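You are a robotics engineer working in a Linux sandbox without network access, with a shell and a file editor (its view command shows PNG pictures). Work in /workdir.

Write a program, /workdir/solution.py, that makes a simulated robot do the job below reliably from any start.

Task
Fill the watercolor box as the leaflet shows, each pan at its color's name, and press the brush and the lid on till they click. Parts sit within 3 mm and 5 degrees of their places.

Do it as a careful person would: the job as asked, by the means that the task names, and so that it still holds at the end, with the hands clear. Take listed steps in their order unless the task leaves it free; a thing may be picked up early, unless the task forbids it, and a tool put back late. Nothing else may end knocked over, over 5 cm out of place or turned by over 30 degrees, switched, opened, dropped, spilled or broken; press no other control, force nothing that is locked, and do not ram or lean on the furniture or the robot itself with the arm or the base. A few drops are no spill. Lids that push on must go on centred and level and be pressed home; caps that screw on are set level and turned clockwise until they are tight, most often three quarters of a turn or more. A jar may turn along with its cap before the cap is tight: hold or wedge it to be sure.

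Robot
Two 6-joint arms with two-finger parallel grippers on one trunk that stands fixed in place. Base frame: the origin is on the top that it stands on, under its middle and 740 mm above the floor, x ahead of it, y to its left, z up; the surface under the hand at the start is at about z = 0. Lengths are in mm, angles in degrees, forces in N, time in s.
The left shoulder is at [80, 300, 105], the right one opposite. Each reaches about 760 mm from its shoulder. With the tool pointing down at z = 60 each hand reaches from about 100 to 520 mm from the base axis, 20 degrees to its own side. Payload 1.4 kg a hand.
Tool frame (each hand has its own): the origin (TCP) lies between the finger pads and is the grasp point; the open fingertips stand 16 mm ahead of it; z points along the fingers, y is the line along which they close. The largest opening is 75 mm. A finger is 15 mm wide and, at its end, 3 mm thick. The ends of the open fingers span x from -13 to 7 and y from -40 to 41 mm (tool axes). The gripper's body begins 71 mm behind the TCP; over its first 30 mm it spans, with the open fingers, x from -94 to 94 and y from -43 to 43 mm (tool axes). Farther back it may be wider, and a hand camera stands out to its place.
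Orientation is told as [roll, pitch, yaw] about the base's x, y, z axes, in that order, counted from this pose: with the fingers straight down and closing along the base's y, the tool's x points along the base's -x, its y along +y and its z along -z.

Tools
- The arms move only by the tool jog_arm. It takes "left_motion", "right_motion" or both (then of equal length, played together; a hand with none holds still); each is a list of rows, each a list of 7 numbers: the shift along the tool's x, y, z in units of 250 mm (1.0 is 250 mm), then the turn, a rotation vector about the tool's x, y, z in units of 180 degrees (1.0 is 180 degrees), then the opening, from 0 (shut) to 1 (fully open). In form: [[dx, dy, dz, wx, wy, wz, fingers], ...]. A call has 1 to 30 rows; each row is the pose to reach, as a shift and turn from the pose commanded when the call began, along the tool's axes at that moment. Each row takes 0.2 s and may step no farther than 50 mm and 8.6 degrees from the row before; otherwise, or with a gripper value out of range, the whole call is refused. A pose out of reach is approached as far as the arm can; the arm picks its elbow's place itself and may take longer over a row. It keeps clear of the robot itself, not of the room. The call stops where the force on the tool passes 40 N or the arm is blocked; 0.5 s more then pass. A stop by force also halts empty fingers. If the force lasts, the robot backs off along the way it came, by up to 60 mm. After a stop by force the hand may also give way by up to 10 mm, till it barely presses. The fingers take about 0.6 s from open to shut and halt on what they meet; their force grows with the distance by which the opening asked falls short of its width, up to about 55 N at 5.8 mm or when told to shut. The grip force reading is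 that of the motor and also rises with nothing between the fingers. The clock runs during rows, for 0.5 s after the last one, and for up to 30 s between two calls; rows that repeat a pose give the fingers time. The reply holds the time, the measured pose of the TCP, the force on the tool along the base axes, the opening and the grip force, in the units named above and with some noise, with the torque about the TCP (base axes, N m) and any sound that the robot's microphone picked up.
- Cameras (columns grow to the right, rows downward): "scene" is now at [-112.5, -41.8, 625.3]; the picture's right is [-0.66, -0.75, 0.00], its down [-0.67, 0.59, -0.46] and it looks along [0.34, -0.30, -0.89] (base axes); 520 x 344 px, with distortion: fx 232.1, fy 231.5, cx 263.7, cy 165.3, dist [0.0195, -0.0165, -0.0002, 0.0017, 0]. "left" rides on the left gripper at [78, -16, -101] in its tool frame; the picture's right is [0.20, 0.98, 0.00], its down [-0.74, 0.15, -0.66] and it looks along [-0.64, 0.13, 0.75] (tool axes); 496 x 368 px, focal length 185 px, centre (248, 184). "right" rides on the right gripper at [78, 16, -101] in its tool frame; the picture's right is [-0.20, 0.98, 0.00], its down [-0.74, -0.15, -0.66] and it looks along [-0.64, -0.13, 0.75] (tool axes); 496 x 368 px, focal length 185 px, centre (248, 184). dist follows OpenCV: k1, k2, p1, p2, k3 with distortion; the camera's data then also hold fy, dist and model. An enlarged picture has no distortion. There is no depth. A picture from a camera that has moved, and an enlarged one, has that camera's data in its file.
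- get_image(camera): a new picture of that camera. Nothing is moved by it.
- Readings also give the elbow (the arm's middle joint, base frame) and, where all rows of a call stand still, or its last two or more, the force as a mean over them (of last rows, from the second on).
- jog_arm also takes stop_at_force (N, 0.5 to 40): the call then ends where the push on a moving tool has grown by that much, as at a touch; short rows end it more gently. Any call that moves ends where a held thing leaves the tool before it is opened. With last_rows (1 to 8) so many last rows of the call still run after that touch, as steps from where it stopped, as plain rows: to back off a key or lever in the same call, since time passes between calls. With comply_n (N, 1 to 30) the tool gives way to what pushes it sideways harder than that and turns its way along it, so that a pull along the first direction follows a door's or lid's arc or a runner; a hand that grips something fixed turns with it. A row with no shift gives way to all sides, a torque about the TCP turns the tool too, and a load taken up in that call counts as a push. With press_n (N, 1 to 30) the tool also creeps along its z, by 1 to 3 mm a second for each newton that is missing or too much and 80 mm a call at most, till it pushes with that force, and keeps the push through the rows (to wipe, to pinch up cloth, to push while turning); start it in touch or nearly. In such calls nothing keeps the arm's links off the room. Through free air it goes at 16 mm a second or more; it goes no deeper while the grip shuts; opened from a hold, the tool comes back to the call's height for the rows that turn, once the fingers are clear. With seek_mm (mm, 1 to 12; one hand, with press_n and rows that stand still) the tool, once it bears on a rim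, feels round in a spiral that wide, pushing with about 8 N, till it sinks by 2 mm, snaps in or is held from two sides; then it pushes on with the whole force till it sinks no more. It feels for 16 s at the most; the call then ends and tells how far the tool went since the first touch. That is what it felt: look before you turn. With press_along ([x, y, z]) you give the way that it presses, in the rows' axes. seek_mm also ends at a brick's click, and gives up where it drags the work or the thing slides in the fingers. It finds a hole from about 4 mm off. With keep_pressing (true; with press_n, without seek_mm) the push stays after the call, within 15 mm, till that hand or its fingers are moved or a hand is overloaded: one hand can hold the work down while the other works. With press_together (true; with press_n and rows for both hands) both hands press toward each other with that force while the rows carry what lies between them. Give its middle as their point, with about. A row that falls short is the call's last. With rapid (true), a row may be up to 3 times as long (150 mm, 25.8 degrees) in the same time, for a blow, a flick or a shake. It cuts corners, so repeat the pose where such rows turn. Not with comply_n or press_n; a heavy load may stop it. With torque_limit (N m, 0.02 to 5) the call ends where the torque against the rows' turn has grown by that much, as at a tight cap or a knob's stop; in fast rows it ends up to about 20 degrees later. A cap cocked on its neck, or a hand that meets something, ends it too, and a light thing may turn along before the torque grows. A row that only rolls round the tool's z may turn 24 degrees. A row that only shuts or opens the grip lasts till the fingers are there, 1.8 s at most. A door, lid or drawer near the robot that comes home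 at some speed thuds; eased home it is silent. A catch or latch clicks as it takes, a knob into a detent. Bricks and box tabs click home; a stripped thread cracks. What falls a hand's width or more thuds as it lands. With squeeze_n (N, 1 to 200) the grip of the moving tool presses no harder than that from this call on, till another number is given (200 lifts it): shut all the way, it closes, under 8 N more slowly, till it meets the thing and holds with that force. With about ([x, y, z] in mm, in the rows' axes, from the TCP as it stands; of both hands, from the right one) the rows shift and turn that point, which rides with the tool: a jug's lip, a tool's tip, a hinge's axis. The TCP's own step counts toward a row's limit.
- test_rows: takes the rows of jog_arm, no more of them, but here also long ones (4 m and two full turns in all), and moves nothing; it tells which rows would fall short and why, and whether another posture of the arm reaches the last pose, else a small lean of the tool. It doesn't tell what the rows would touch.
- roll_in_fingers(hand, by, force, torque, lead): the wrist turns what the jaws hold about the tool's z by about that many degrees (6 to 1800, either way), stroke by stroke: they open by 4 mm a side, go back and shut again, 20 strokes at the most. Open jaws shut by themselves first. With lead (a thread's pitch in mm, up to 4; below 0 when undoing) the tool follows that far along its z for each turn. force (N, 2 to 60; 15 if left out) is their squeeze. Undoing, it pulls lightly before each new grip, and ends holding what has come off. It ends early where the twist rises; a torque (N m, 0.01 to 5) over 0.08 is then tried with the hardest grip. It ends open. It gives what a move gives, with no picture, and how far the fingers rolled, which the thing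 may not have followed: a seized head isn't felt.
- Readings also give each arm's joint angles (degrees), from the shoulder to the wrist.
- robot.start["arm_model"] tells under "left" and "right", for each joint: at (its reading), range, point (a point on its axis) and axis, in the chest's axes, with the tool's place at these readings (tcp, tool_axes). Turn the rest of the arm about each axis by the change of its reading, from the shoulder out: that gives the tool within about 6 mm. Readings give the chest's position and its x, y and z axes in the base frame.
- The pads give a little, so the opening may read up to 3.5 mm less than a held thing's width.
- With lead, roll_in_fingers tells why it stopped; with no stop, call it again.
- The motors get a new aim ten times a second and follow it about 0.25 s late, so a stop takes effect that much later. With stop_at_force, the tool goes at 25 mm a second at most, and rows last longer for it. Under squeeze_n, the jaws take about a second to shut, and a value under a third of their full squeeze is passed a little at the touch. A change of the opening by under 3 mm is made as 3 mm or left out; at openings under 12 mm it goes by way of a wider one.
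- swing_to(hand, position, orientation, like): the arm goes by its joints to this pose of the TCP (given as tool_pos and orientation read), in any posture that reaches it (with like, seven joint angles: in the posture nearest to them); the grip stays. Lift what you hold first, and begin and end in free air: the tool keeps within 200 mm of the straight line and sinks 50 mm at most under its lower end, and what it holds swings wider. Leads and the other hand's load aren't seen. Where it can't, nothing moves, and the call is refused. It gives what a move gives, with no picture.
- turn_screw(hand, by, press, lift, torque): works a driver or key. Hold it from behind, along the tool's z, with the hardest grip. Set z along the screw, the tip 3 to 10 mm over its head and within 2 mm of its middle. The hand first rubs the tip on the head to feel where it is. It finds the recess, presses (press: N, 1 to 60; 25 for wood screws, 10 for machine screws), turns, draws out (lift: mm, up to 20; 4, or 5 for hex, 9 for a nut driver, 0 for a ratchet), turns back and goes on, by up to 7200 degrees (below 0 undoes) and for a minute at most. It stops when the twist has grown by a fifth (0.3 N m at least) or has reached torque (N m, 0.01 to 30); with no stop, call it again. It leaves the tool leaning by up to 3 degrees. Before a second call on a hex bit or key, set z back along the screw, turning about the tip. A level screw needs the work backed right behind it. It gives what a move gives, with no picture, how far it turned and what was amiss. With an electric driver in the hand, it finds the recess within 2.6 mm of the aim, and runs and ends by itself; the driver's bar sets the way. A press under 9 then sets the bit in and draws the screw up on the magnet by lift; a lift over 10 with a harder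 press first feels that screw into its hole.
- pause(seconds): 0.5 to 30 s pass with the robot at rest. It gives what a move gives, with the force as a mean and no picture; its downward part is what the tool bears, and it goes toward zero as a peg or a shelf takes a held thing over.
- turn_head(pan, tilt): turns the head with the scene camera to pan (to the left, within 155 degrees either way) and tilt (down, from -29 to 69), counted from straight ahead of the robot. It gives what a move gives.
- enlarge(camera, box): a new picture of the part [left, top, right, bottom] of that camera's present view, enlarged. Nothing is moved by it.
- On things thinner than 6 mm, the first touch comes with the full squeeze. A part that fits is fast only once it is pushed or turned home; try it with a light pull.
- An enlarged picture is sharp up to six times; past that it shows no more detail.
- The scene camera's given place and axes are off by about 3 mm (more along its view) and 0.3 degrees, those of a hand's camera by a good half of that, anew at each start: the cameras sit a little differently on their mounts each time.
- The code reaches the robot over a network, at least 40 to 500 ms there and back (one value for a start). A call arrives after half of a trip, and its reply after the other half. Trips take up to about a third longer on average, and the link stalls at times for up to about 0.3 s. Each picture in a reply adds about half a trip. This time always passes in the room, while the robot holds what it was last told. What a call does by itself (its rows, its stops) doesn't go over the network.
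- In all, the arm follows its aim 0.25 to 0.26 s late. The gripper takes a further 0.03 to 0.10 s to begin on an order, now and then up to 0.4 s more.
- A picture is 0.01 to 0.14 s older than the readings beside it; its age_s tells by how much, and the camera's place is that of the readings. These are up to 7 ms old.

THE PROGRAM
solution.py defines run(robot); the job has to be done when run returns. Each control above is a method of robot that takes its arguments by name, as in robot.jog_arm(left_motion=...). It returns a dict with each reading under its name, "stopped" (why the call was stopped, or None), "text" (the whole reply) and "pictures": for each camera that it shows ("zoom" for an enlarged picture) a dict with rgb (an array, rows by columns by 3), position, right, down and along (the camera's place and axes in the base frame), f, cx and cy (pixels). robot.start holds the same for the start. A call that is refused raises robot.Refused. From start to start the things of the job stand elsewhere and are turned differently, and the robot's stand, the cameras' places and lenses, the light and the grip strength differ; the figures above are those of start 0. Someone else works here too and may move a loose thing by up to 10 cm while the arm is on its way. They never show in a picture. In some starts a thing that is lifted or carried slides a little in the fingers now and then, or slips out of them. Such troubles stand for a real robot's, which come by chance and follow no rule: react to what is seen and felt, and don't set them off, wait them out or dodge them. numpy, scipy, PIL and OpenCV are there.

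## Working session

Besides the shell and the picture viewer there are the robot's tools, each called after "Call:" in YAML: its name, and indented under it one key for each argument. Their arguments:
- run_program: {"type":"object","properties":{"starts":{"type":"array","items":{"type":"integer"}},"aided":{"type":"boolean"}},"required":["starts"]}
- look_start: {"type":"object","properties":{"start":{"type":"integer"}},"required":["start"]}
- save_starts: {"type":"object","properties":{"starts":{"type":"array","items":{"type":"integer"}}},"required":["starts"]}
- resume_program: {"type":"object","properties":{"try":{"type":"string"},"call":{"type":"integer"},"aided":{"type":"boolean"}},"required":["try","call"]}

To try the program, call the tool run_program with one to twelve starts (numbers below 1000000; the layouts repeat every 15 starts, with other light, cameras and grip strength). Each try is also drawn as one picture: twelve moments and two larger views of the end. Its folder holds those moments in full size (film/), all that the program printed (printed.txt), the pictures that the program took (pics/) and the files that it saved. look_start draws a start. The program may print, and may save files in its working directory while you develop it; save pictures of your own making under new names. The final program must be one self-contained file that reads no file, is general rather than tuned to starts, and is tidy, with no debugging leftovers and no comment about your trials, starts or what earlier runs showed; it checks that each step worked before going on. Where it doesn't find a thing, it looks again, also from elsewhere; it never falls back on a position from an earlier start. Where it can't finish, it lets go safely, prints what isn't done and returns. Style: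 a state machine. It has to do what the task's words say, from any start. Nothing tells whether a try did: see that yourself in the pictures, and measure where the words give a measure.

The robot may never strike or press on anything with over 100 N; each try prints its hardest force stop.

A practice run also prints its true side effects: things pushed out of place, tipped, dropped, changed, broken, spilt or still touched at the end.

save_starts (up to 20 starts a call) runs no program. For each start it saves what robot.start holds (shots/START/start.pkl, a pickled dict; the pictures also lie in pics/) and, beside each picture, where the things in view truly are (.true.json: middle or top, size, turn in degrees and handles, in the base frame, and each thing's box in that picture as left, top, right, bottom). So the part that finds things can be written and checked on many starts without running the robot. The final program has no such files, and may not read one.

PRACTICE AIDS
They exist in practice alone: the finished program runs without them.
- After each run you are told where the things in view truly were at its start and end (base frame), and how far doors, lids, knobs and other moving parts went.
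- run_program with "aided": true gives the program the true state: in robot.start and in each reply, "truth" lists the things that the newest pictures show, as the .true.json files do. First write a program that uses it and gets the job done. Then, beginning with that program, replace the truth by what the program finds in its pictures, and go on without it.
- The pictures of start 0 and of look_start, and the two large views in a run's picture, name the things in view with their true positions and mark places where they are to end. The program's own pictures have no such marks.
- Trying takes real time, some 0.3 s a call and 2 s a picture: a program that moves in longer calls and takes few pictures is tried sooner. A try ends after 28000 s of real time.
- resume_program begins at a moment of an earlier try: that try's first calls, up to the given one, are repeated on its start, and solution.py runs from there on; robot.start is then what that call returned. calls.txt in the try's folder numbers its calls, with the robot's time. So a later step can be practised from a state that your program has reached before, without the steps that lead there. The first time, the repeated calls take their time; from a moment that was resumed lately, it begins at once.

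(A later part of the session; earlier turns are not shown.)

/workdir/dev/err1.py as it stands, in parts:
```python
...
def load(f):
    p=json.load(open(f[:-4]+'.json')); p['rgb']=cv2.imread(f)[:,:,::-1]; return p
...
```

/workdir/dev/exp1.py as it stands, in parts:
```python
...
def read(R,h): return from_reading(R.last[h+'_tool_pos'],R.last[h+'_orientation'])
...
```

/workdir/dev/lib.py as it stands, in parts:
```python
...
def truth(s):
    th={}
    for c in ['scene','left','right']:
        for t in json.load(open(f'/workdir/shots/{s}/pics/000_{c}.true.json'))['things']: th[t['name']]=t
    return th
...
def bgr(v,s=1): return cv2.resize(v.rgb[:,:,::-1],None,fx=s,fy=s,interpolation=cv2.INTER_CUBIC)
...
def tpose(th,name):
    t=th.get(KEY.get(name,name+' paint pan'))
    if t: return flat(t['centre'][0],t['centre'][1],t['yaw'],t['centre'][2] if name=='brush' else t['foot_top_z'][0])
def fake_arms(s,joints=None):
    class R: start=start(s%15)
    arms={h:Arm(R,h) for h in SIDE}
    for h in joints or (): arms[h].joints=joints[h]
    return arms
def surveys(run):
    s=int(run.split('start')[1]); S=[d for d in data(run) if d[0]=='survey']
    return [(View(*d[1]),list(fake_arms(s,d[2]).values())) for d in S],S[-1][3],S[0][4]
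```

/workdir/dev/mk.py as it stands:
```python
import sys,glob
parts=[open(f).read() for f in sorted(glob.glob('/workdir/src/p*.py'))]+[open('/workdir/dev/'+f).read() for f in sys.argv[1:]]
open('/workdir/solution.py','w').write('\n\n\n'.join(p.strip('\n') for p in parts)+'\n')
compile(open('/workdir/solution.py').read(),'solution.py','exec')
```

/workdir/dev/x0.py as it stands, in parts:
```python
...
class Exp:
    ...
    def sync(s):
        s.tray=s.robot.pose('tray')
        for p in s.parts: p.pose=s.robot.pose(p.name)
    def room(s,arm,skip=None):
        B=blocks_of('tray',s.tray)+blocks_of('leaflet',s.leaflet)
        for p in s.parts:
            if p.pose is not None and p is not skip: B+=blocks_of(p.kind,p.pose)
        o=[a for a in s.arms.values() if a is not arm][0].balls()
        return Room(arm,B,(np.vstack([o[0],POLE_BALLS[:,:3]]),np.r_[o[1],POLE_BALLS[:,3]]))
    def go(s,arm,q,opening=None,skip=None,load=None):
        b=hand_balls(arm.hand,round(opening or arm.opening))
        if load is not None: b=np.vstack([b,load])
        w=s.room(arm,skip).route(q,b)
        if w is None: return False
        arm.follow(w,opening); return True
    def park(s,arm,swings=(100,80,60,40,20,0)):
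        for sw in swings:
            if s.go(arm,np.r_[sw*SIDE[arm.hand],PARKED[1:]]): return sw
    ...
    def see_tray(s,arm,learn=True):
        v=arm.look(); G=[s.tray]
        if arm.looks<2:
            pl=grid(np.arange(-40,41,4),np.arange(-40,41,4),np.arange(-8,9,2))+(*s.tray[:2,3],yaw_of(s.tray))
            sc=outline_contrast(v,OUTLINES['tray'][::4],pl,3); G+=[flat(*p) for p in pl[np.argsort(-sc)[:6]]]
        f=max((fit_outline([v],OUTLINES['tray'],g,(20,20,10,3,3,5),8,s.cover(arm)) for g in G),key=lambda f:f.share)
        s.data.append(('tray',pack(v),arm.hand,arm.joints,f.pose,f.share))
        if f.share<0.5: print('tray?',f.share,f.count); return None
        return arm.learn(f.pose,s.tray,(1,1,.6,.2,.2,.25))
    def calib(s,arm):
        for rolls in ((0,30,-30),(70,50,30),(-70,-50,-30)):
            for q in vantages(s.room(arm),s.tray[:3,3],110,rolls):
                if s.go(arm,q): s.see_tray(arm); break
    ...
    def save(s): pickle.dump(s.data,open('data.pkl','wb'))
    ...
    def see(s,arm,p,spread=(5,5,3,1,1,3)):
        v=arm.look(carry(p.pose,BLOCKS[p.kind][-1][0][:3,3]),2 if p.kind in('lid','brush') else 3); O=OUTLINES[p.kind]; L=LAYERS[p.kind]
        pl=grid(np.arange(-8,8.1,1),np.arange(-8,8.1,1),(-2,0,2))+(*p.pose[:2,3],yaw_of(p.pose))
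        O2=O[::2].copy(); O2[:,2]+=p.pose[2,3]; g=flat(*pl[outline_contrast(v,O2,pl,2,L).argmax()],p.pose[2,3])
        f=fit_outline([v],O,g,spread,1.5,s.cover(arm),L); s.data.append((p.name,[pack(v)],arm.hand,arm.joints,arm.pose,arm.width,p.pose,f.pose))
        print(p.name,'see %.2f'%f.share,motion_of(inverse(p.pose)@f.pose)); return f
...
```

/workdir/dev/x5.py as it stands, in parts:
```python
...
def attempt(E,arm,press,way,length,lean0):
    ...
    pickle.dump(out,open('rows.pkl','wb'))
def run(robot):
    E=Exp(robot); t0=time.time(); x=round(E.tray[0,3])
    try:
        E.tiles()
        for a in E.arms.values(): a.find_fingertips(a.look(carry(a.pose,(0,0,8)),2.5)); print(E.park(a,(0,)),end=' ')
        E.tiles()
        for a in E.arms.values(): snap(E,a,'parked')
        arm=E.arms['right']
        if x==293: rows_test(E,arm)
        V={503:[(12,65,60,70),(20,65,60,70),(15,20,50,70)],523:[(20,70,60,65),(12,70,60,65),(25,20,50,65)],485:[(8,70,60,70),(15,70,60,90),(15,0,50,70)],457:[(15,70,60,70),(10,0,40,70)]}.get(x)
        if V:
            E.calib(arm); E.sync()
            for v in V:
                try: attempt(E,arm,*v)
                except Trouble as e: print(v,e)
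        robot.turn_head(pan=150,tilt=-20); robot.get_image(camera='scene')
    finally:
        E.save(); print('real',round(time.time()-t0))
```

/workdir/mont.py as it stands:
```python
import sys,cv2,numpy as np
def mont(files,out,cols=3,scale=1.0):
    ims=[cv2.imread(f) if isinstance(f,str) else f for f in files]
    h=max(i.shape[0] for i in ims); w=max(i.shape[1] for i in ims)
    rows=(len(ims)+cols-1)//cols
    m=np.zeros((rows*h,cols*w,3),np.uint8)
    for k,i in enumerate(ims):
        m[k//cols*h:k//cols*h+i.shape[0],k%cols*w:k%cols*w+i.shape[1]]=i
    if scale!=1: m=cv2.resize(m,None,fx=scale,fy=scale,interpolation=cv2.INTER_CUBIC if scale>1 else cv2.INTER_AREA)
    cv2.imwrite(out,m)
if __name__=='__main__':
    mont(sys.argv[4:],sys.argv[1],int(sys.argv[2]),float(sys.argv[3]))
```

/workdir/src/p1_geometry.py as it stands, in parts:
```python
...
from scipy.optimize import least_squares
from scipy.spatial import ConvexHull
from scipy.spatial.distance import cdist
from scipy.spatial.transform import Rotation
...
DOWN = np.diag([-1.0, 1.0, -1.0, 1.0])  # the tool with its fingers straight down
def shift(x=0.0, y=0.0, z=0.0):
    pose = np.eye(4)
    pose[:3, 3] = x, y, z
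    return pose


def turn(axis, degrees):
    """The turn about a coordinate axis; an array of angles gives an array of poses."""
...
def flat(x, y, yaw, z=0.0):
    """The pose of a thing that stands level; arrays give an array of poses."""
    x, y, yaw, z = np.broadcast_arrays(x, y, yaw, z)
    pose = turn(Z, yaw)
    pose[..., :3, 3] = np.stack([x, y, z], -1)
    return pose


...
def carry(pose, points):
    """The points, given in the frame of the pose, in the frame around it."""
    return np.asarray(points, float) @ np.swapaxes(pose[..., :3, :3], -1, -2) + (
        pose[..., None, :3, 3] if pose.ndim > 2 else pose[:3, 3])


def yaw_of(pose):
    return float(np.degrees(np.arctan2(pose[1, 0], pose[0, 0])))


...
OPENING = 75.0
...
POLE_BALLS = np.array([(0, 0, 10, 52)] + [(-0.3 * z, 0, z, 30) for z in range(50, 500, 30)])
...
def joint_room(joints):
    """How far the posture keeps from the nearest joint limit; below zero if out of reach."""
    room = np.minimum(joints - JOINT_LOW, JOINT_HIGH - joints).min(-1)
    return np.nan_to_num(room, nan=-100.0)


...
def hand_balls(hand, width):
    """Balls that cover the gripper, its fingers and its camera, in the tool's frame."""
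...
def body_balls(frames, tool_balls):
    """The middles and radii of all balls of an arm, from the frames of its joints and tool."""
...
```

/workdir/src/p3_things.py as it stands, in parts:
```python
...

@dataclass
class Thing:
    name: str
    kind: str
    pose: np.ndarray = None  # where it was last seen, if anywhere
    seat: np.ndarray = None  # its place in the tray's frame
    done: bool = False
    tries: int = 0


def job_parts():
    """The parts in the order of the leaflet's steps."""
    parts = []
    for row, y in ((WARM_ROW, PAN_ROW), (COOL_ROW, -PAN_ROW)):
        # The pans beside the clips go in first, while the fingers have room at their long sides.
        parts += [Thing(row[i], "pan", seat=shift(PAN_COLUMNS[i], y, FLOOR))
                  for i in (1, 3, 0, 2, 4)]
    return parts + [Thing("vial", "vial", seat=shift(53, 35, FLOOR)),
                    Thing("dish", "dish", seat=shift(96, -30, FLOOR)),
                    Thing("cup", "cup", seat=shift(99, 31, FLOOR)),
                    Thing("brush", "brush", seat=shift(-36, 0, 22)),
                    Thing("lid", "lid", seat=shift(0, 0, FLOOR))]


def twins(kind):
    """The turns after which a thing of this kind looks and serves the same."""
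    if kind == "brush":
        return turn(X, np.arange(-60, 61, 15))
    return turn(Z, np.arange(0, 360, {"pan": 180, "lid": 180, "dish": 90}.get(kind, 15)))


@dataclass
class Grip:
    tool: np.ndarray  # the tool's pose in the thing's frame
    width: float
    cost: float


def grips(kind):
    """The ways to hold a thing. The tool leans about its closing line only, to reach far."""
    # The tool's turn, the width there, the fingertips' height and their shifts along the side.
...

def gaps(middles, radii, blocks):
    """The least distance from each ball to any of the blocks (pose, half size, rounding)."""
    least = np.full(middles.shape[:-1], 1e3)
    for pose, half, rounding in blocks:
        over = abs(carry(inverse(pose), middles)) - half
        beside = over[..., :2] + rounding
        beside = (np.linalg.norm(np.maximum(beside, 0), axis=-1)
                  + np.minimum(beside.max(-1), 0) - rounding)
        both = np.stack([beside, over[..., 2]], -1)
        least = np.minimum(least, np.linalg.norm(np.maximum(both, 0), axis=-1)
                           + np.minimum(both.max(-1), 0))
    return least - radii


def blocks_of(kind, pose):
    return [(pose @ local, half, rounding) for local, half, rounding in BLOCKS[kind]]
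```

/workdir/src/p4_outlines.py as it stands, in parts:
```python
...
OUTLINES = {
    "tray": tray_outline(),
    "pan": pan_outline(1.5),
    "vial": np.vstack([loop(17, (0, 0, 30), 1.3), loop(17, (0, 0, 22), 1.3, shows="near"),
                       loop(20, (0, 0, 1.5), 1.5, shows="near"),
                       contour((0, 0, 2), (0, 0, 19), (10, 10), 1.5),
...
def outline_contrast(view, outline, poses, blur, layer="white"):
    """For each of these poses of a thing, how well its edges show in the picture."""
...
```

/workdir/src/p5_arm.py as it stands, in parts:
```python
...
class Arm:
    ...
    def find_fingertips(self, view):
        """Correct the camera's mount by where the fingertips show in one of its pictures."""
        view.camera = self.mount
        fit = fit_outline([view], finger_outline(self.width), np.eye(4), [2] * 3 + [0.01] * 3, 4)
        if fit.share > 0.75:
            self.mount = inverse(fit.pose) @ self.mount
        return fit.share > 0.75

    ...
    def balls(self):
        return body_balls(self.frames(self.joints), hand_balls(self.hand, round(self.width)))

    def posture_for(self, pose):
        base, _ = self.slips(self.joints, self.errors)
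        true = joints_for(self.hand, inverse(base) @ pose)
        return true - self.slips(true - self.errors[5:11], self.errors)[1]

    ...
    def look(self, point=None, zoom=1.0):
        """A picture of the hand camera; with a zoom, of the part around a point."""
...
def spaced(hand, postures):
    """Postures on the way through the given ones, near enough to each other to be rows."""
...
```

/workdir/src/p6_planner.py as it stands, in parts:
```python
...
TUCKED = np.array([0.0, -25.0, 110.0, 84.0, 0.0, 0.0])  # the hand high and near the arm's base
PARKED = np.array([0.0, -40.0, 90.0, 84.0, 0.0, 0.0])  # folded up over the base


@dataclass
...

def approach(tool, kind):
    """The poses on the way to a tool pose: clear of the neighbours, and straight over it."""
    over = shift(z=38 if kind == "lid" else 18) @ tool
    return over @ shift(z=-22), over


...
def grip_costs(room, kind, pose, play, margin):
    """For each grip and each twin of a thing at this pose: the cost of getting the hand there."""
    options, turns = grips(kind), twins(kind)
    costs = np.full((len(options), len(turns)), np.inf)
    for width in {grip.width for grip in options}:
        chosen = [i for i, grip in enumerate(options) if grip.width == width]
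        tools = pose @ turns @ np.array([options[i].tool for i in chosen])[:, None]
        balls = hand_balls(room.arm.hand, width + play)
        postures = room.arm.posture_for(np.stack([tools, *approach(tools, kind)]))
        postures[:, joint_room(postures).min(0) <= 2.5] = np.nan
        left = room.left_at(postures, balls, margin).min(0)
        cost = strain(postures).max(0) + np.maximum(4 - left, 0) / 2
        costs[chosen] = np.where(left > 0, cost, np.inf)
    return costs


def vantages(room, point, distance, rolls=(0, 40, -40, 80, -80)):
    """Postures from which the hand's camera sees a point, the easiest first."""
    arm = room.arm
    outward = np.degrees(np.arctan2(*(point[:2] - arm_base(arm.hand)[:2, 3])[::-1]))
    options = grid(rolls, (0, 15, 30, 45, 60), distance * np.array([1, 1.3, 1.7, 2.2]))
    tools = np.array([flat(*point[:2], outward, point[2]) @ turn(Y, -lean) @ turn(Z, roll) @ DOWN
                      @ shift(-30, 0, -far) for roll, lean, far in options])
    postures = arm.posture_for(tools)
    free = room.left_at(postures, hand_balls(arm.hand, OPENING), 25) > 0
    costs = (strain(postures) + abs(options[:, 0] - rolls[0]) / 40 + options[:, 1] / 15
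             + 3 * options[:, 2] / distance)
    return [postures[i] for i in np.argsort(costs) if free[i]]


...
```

View /workdir/pics/m0.png

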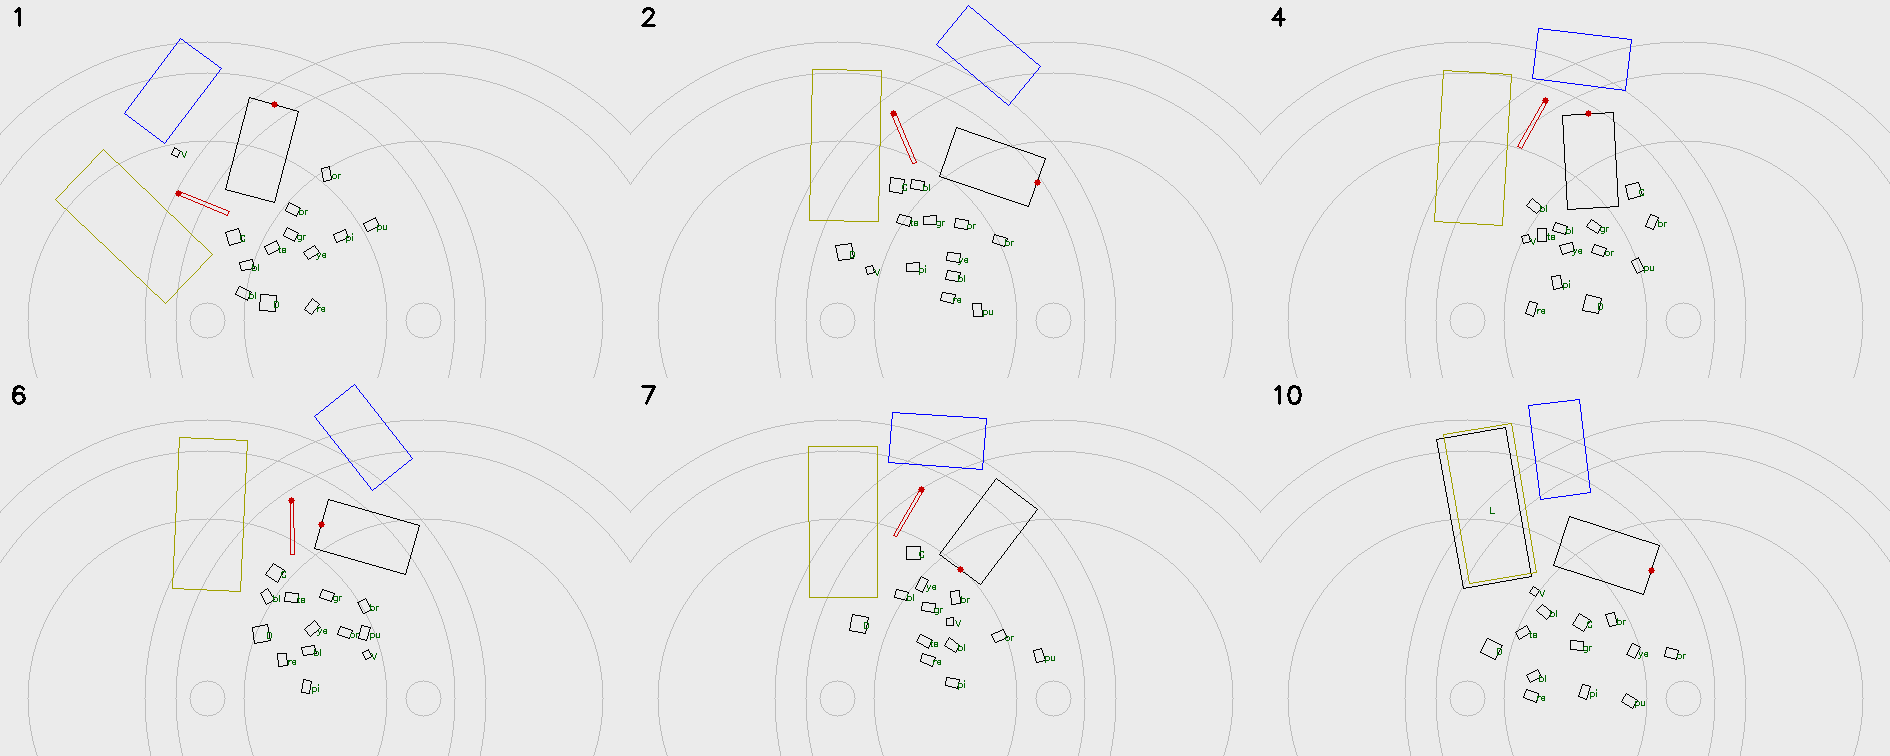

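View /workdir/pics/m1.png

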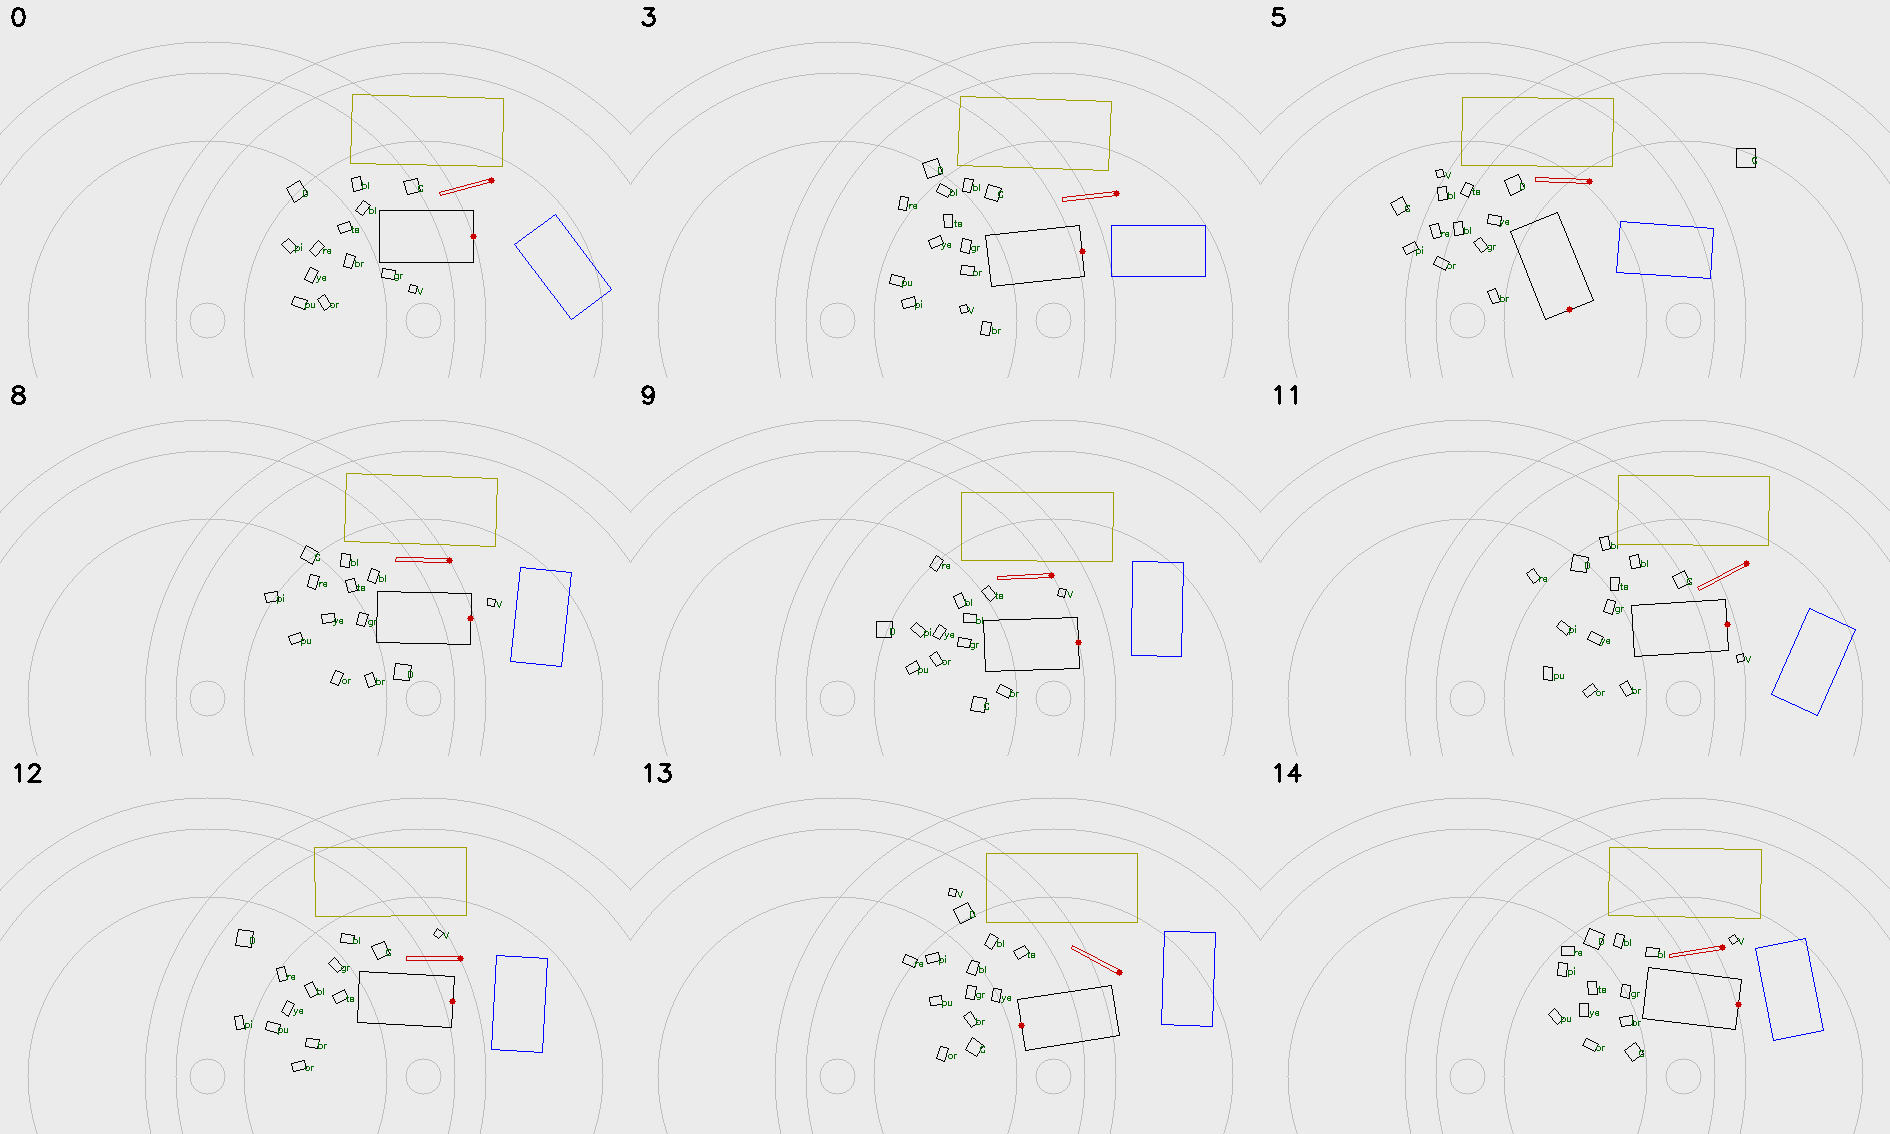

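```bash
cd /workdir/dev; python3 -c "
from lib import *
V,th,L=surveys('014_start19'); V2,_,_=surveys('014_start18')
mont([bgr(V[0][0]),bgr(V2[1][0])],'/workdir/pics/m.png',1,1)
print(V[0][0].rgb.shape, V[0][0].focal); print(list(th)); print(th['watercolor tray']); print(th['travel brush'])
"; cat ../runs/014_start19/printed.txt | head -30; ls ../runs/014_start19
```

```text
(861, 1289, 3) 638.2
['watercolor tray', 'yellow paint pan', 'orange paint pan', 'red paint pan', 'pink paint pan', 'purple paint pan', 'blue paint pan', 'teal paint pan', 'green paint pan', 'brown paint pan', 'black paint pan', 'amber vial', 'steel water cup', 'square mixing dish', 'travel brush', 'clear lid']
{'name': 'watercolor tray', 'centre': [503.0, -43.0, 14.0], 'size': [262.0, 142.0, 28.0], 'yaw': 3.0, 'tilt': 0, 'foot_top_z': [0.0, 28.0]}
{'name': 'travel brush', 'centre': [605.0, 118.0, 17.0], 'size': [150.0, 10.0, 10.0], 'yaw': -29.0, 'tilt': 0, 'foot_top_z': [12.0, 22.0]}
None 0 no way
no way
no way
real 58
calls.txt
data.pkl
film
film.png
pics
printed.txt
solution.py
```

View /workdir/pics/m.png

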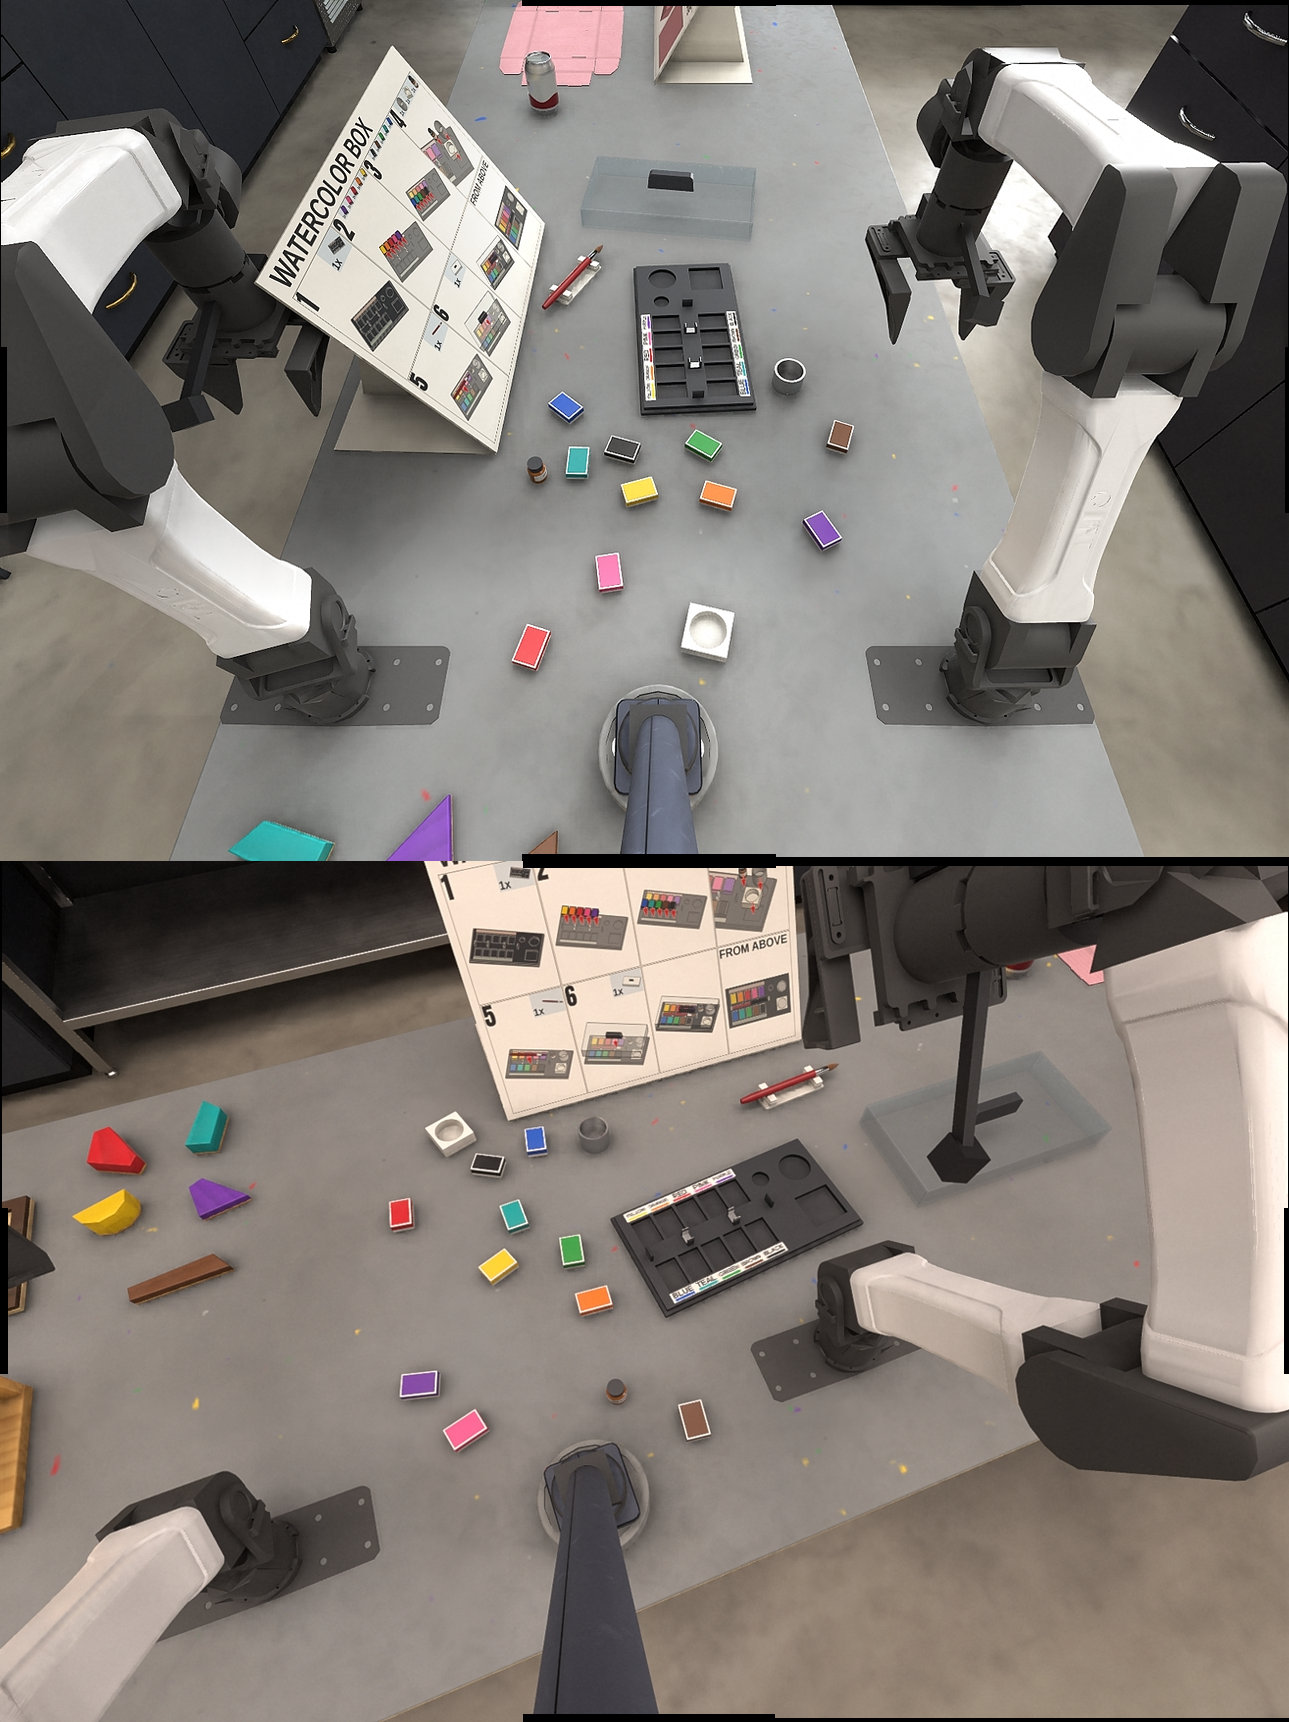

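```bash
cd /workdir; python3 - <<'EOF'
import re
s=open('src/p3_things.py').read()
a=s.index('def gaps('); b=s.index('def blocks_of(')
s=s[:a]+'''def gaps(middles, radii, blocks, far=50.0):
    """The least distance from each ball to any of the blocks, counted up to far."""
    shape, middles = middles.shape[:-1], middles.reshape(-1, 3)
    radii = np.broadcast_to(radii, shape).ravel()
    least = np.full(len(middles), far)
    for pose, half, rounding in blocks:
        near = np.flatnonzero(middles[:, 2] - radii < pose[2, 3] + abs(pose[2, :3]) @ half + far)
        over = abs((middles[near] - pose[:3, 3]) @ pose[:3, :3]) - half
        beside, above = over[:, :2] + rounding, over[:, 2]
        beside = (np.hypot(*np.maximum(beside, 0).T) - rounding
                  + np.minimum(np.maximum(*beside.T), 0))
        gap = (np.hypot(np.maximum(beside, 0), np.maximum(above, 0))
               + np.minimum(np.maximum(beside, above), 0))
        least[near] = np.minimum(least[near], gap - radii[near])
    return least.reshape(shape)


'''+s[b:]
open('src/p3_things.py','w').write(s)
s=open('src/p1_geometry.py').read()
s=s.replace("from scipy.spatial import ConvexHull\n","from scipy.sparse.csgraph import dijkstra\nfrom scipy.spatial import ConvexHull\n")
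open('src/p1_geometry.py','w').write(s)
s=open('src/p6_planner.py').read()
a=s.index('@dataclass\nclass Room'); b=s.index('def approach(')
s=s[:a]+'''@dataclass
class Room:
    """What one arm has to keep clear of, besides the table and itself."""
    arm: Arm
    blocks: list
    balls: tuple

    def left_at(self, postures, tool_balls):
        """The room that is left at each posture; below zero where it is out of reach or tight.

        The bulky parts count as larger than they are.
        """
        postures = np.asarray(postures)
        left = np.full(postures.shape[:-1], -100.0)
        reached = joint_room(postures) > -4
        if reached.any():
            frames = self.arm.frames(postures[reached])
            middles, radii = body_balls(frames, tool_balls)
            hand = slice(-len(tool_balls), None)
            own = np.linalg.norm(middles[:, hand, None] - middles[:, None, :8], axis=-1)
            own = (own - radii[:8]).min(2) - radii[hand] - np.where(tool_balls[:, 0] > 20, 0, 15)
            wrist = np.hypot(*(frames[4] - frames[0])[:, :2, 3].T) - 30
            middles, radii = middles[:, 2:], radii[2:]
            bulky = radii > 9
            things = np.minimum(gaps(middles, radii, self.blocks), middles[..., 2] - radii)
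            others = cdist(middles[:, bulky].reshape(-1, 3), self.balls[0]) - self.balls[1]
            others = others.min(1).reshape(len(middles), -1) - radii[bulky] - 10
            left[reached] = np.min([(things - 6 * bulky).min(1), others.min(1), own.min(1), wrist], 0)
        return left

    def stopovers(self, start, goal):
        """Postures that a way from start to goal may lead through."""
        arm, chance = self.arm, np.random.default_rng(0)
        postures = []
        for end in (start, goal):
            pose, tucked = arm.frames(end)[-1], np.r_[end[0], TUCKED[1:5], end[5]]
            postures += [arm.posture_for(shift(z=height) @ pose) for height in (25, 50, 90)]
            postures += [arm.posture_for(pose @ shift(z=-40))]
            postures += [end + (tucked - end) * share for share in (0.3, 0.6, 1)]
            for size in np.linspace(3, 25, 40):
                postures.append(end + (tucked - end) * chance.uniform(0, size / 30)
                                + chance.normal(size=6) * size * JOINT_WEIGHTS ** -0.5)
        for share, tuck in chance.uniform(size=(40, 2)):
            middle = start + (goal - start) * share
            middle[1:5] += (TUCKED[1:5] - middle[1:5]) * tuck
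            postures.append(middle + chance.normal(size=6) * 5)
        return [posture for posture in postures if joint_room(posture) > 2]

    def route(self, goal, tool_balls, margin):
        """The postures of a short free way from where the arm is to the goal, or None.

        Toward its ends the way may get as tight as these are.
        """
        ends = np.array([self.arm.joints, goal])
        at_ends = self.left_at(ends, tool_balls)
        if at_ends[1] < 0:
            return None

        def free(postures):
            away = cdist(postures * JOINT_WEIGHTS, ends * JOINT_WEIGHTS)
            needed = np.minimum((at_ends - 1.5 + away * margin / 25).min(1), margin)
            return self.left_at(postures, tool_balls) > needed

        nodes = np.array(self.stopovers(*ends))
        nodes = np.vstack([ends, nodes[free(nodes)]])
        lengths = cdist(nodes * JOINT_WEIGHTS, nodes * JOINT_WEIGHTS) + 5
        checked = np.zeros(lengths.shape, bool)
        for _ in range(600):
            before, way = dijkstra(lengths, indices=1, return_predecessors=True)[1], [0]
            while way[-1] > -1:
                way.append(before[way[-1]])
            legs = list(zip(way, way[1:-1]))
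            if not legs:
                break
            for a, b in legs:
                if not checked[a, b]:
                    checked[a, b] = checked[b, a] = True
                    if not free(np.linspace(nodes[a], nodes[b], int(lengths[a, b] / 1.3))).all():
                        lengths[a, b] = lengths[b, a] = 0
                        break
            else:
                return spaced(self.arm.hand, nodes[way[:-1]])
        return None


'''+s[b:]
s=s.replace('''# folded up over the base
''','''# folded up over the base
JOINT_WEIGHTS = np.array([1.0, 1.0, 0.9, 0.55, 0.4, 0.25])  # how far each joint moves the hand
''')
s=s.replace("left = room.left_at(postures, balls, margin).min(0)","left = room.left_at(postures, balls).min(0) - margin")
s=s.replace("free = room.left_at(postures, hand_balls(arm.hand, OPENING), 25) > 0","free = (room.left_at(postures, hand_balls(arm.hand, OPENING)) > 25) & (joint_room(postures) > 3)")
open('src/p6_planner.py','w').write(s)
s=open('dev/x0.py').read()
s=s.replace("w=s.room(arm,skip).route(q,b)","w=s.room(arm,skip).route(q,b,20 if arm.looks>1 else 30)\n        if w is None: w=s.room(arm,skip).route(q,b,10)")
s=s.replace("outline_contrast(v,OUTLINES['tray'][::4],pl,3)","outline_contrast(v,OUTLINES['tray'][::4],flat(*pl.T),3)")
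s=s.replace("O2=O[::2].copy(); O2[:,2]+=p.pose[2,3]; g=flat(*pl[outline_contrast(v,O2,pl,2,L).argmax()],p.pose[2,3])","g=flat(*pl[outline_contrast(v,O[::2],flat(*pl.T,p.pose[2,3]),2,L).argmax()],p.pose[2,3])")
open('dev/x0.py','w').write(s)
EOF
cat > dev/feas.py <<'EOF'
from lib import *
LF=pickle.load(open('leaflets.pkl','rb'))
def layout(s):
    th=truth(s); parts=job_parts()
    for p in parts:
        p.pose=tpose(th,p.name)
    by={p.name:p for p in parts}
    if s==5: by['purple'].pose=flat(109,385,20)
    if s==10: by['brush'].pose=flat(495,129,5,17)
    L=LF[s]; L=L[0] if isinstance(L,tuple) else L
    if np.shape(L)!=(4,4): L=flat(*L[:3])
    return parts,tpose(th,'tray'),L,fake_arms(s)
def room_of(arm,arms,parts,tray,L,skip=None):
    B=blocks_of('tray',tray)+blocks_of('leaflet',L)
    for p in parts:
        if p.pose is not None and p is not skip: B+=blocks_of(p.kind,p.pose)
    o=[a for a in arms.values() if a is not arm][0].balls()
    return Room(arm,B,(np.vstack([o[0],POLE_BALLS[:,:3]]),np.r_[o[1],POLE_BALLS[:,3]]))
if __name__=='__main__':
  for s in range(15):
    parts,tray,L,arms=layout(s); out=[]
    for a in arms.values():
        t0=time.time(); r=room_of(a,arms,parts,tray,L); b=hand_balls(a.hand,75)
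        w=r.route(PARKED,b,30); out.append(f'{r.left_at([a.joints,PARKED],b).round()} {None if w is None else len(w)} {time.time()-t0:.1f}s'); a.joints=PARKED
    t0=time.time()
    for p in parts:
        if p.pose is None: out.append(p.name+'?'); continue
        c={}
        for a in arms.values():
            r=room_of(a,arms,parts,tray,L,p); A=grip_costs(r,p.kind,p.pose,12,1).min(1); B=grip_costs(r,p.kind,tray@p.seat,4,.3).min(1); G=np.array([g.cost for g in grips(p.kind)])
            c[a.hand[0]]=((A+B+G).min(),(A+G).min(),(B+G).min())
        h=min(c,key=lambda h:c[h][0])
        out.append(f'{p.name[:3]}:{h}{c[h][0]:.0f}' if np.isfinite(c[h][0]) else f'{p.name[:3]}:X'+str({h:np.round(v[1:]).tolist() for h,v in c.items()}))
        p.pose=tray@p.seat
    print(s,*out,f'{time.time()-t0:.0f}s')
EOF
cd dev; python3 feas.py
```

```text
0 [44. 23.] 10 0.1s [44. 23.] 9 0.0s ora:r1 pin:r2 yel:r1 red:r1 pur:r1 tea:r1 bro:r1 blu:r1 gre:r1 bla:r1 via:r3 dis:r3 cup:r0 bru:r1 lid:r1 4s
1 [28. 23.] 9 0.0s [44. 23.] 9 0.0s ora:l5 pin:l5 yel:l1 red:l2 pur:X{'l': [2.0, 3.0], 'r': [0.0, inf]} tea:l1 bro:l4 blu:l1 gre:l2 bla:X{'l': [1.0, 3.0], 'r': [2.0, inf]} via:l4 dis:l7 cup:l6 bru:l2 lid:X{'l': [inf, 2.0], 'r': [inf, inf]} 2s
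2 [ 1. 23.] 19 0.4s [44. 23.] 9 0.0s ora:r5 pin:r4 yel:r7 red:r4 pur:r2 tea:r4 bro:r2 blu:r5 gre:r2 bla:r2 via:r3 dis:r9 cup:r4 bru:l6 lid:X{'l': [inf, inf], 'r': [inf, 2.0]} 3s
3 [44. 23.] 10 0.1s [44. 23.] 9 0.1s ora:r1 pin:r1 yel:r2 red:r4 pur:r1 tea:r1 bro:r1 blu:r2 gre:r1 bla:r1 via:r1 dis:r4 cup:r0 bru:r1 lid:r1 3s
4 [-14.  23.] 19 0.4s [44. 23.] 10 0.0s ora:r2 pin:r4 yel:r2 red:r4 pur:r5 tea:r2 bro:r2 blu:l4 gre:r2 bla:r4 via:r5 dis:r7 cup:r8 bru:r4 lid:X{'l': [inf, 8.0], 'r': [inf, 3.0]} 2s
5 [44. 23.] 15 0.0s [44. 23.] 9 0.0s ora:l1 pin:l1 yel:l2 red:l1 pur:X{'l': [3.0, 1.0], 'r': [inf, 2.0]} tea:l2 bro:X{'l': [6.0, 1.0], 'r': [inf, 2.0]} blu:l2 gre:l1 bla:l1 via:l1 dis:l1 cup:l0 bru:l1 lid:r1 3s
6 [-11.  23.] 14 0.2s [44. 23.] 9 0.0s ora:r1 pin:r4 yel:r1 red:r2 pur:r2 tea:r2 bro:r3 blu:r5 gre:r3 bla:r4 via:r1 dis:r6 cup:r2 bru:r4 lid:X{'l': [inf, inf], 'r': [inf, 3.0]} 3s
7 [-1. 23.] 19 0.4s [44. 23.] 9 0.0s ora:r4 pin:r2 yel:r5 red:r4 pur:r11 tea:r6 bro:r4 blu:X{'l': [0.0, inf], 'r': [2.0, inf]} gre:r7 bla:r3 via:r1 dis:l3 cup:l2 bru:r3 lid:X{'l': [inf, inf], 'r': [inf, 3.0]} 3s
8 [44. 23.] 9 0.1s [44. 23.] 9 0.1s ora:r1 pin:r3 yel:r1 red:r2 pur:r1 tea:r1 bro:r1 blu:r2 gre:r1 bla:r1 via:r1 dis:X{'l': [inf, inf], 'r': [inf, 1.0]} cup:r2 bru:r1 lid:r1 3s
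9 [44. 23.] 9 0.1s [44. 23.] 9 0.1s ora:r1 pin:r2 yel:r2 red:r3 pur:r1 tea:r1 bro:r2 blu:l2 gre:r1 bla:r4 via:r1 dis:r3 cup:r0 bru:r1 lid:r1 4s
10 [44. 23.] 10 0.1s [44. 23.] 9 0.0s ora:X{'l': [inf, 4.0], 'r': [0.0, 4.0]} pin:r4 yel:X{'l': [1.0, inf], 'r': [0.0, 5.0]} red:r4 pur:r2 tea:l3 bro:r2 blu:r4 gre:r2 bla:r2 via:r3 dis:r4 cup:r0 bru:X{'l': [inf, 2.0], 'r': [inf, 2.0]} lid:X{'l': [inf, inf], 'r': [inf, 2.0]} 3s
11 [44. 23.] 9 0.0s [44. 23.] 9 0.0s ora:r3 pin:r1 yel:r1 red:l8 pur:r1 tea:r1 bro:r2 blu:r1 gre:r1 bla:r4 via:r1 dis:r2 cup:r0 bru:r1 lid:r1 3s
12 [44. 23.] 10 0.1s [44. 23.] 9 0.0s ora:r1 pin:r7 yel:r2 red:r3 pur:r1 tea:r1 bro:r1 blu:r2 gre:r1 bla:r1 via:r1 dis:X{'l': [0.0, inf], 'r': [inf, 1.0]} cup:r0 bru:r1 lid:r0 4s
13 [44. 23.] 10 0.0s [44. 23.] 9 0.0s ora:r1 pin:r3 yel:r2 red:r8 pur:r2 tea:r1 bro:r1 blu:r2 gre:r1 bla:r1 via:X{'l': [6.0, inf], 'r': [4.0, 1.0]} dis:r3 cup:r0 bru:r1 lid:r3 3s
14 [44. 23.] 9 0.0s [44. 23.] 9 0.0s ora:r1 pin:r2 yel:r1 red:r2 pur:r1 tea:r1 bro:r1 blu:r1 gre:r1 bla:r1 via:r1 dis:r2 cup:r0 bru:r1 lid:r1 3s
```

```bash
cd /workdir/dev; cat > t3.py <<'EOF'
from feas import *
def brute(s,name,width,heights,leans,sides=(0,)):
    parts,tray,L,arms=layout(s)
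    for a in arms.values(): a.joints=PARKED
    for p in parts:
        if p.name==name: break
        p.pose=tray@p.seat
    print(s,name,p.pose[:2,3],yaw_of(p.pose))
    for a in arms.values():
        r=room_of(a,arms,parts,tray,L,p); res=[]
        for tw,h,lean,side in itertools.product(twins(p.kind),heights,leans,sides):
            tool=p.pose@tw@shift(0,0,h+5.5*np.sin(np.radians(abs(lean))))@turn(X,side)@turn(Y,-lean)@DOWN@shift(z=-16)
            q=a.posture_for(np.array([tool,*approach(tool,p.kind)]))
            if joint_room(q).min()>2.5: res.append((r.left_at(q,hand_balls(a.hand,width+12)).round().tolist(),round(yaw_of(tw)),h,lean,side,q[0].round().tolist()))
        res.sort(key=lambda r:-min(r[0]))
        for x in res[:6]: print(a.hand,x)
brute(8,'dish',44,(8,11),range(-60,61,5))
brute(1,'lid',14,(44,50),range(-80,81,5))
EOF
python3 t3.py
```

```text
8 dish [ 133. -243.] -96.00000000000001
left ([-7.0, 21.0, -1.0], 0, 11, 50, 0, [-79.0, 32.0, 99.0, 1.0, 13.0, 11.0])
left ([-8.0, 19.0, -2.0], 0, 8, 50, 0, [-79.0, 32.0, 99.0, 0.0, 13.0, 11.0])
left ([-14.0, 17.0, 4.0], 0, 11, 55, 0, [-78.0, 30.0, 105.0, -9.0, 14.0, 10.0])
left ([-16.0, 13.0, -9.0], 0, 11, 45, 0, [-79.0, 34.0, 92.0, 10.0, 12.0, 12.0])
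left ([-17.0, 11.0, -10.0], 0, 8, 45, 0, [-79.0, 34.0, 92.0, 10.0, 12.0, 12.0])
left ([-17.0, 14.0, 1.0], 0, 8, 55, 0, [-78.0, 31.0, 105.0, -10.0, 14.0, 10.0])
right ([3.0, 4.0, 2.0], 90, 11, -25, 0, [13.0, -1.0, 139.0, 66.0, -8.0, 18.0])
right ([-0.0, 5.0, 3.0], 90, 8, -25, 0, [13.0, -1.0, 139.0, 65.0, -8.0, 18.0])
right ([3.0, 0.0, -2.0], 90, 8, -20, 0, [15.0, -6.0, 141.0, 64.0, -7.0, 20.0])
right ([2.0, -0.0, -2.0], 90, 11, -20, 0, [15.0, -7.0, 141.0, 65.0, -7.0, 20.0])
right ([-6.0, 8.0, 6.0], 90, 11, -30, 0, [12.0, 5.0, 137.0, 68.0, -9.0, 16.0])
right ([-4.0, 2.0, -7.0], 180, 8, -40, 0, [67.0, 16.0, 133.0, 70.0, 11.0, -13.0])
1 lid [697. 395.] 143.0
left ([-27.0, -28.0, -28.0], 180, 44, 60, 0, [19.0, 62.0, 41.0, 32.0, 46.0, 36.0])
left ([-26.0, -28.0, -26.0], 180, 44, 65, 0, [19.0, 58.0, 53.0, 19.0, 49.0, 32.0])
left ([-27.0, -28.0, -26.0], 180, 44, 70, 0, [20.0, 56.0, 61.0, 7.0, 52.0, 28.0])
left ([-26.0, -28.0, -26.0], 180, 50, 65, 0, [19.0, 58.0, 52.0, 21.0, 49.0, 32.0])
left ([-27.0, -28.0, -26.0], 180, 50, 70, 0, [20.0, 56.0, 60.0, 8.0, 52.0, 28.0])
left ([-28.0, -29.0, -27.0], 180, 50, 75, 0, [21.0, 55.0, 67.0, -5.0, 55.0, 23.0])
```

```bash
cd /workdir/dev; python3 - <<'EOF'
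s=open('x5.py').read()
a=s.index('def run(robot)')
s=s[:a]+'''def run(robot):
    E=Exp(robot); t0=time.time(); x=round(E.tray[0,3])
    try:
        for a in E.arms.values(): print(E.park(a,(0,)),end=' ')
        arm=E.arms['right']; arm.find_fingertips(arm.look(carry(arm.pose,(0,0,8)),2.5))
        V={503:[(12,65,60,70),(20,65,60,70),(15,20,50,70)],523:[(20,70,60,65),(12,70,60,65),(25,20,50,65)],485:[(8,70,60,70),(15,70,60,90),(15,0,50,70)],457:[(15,70,60,70),(10,0,40,70)]}.get(x,[(10,70,60,70),(15,70,60,70),(15,0,40,70)])
        if V:
            E.calib(arm); E.sync()
            for v in V:
                try: attempt(E,arm,*v)
                except Trouble as e: print(v,e)
        robot.turn_head(pan=150,tilt=-20); robot.get_image(camera='scene')
    finally:
        E.save(); print('real',round(time.time()-t0))
'''
open('x5.py','w').write(s)
EOF
python3 mk.py x0.py x5.py
```

```text
(no output)
```

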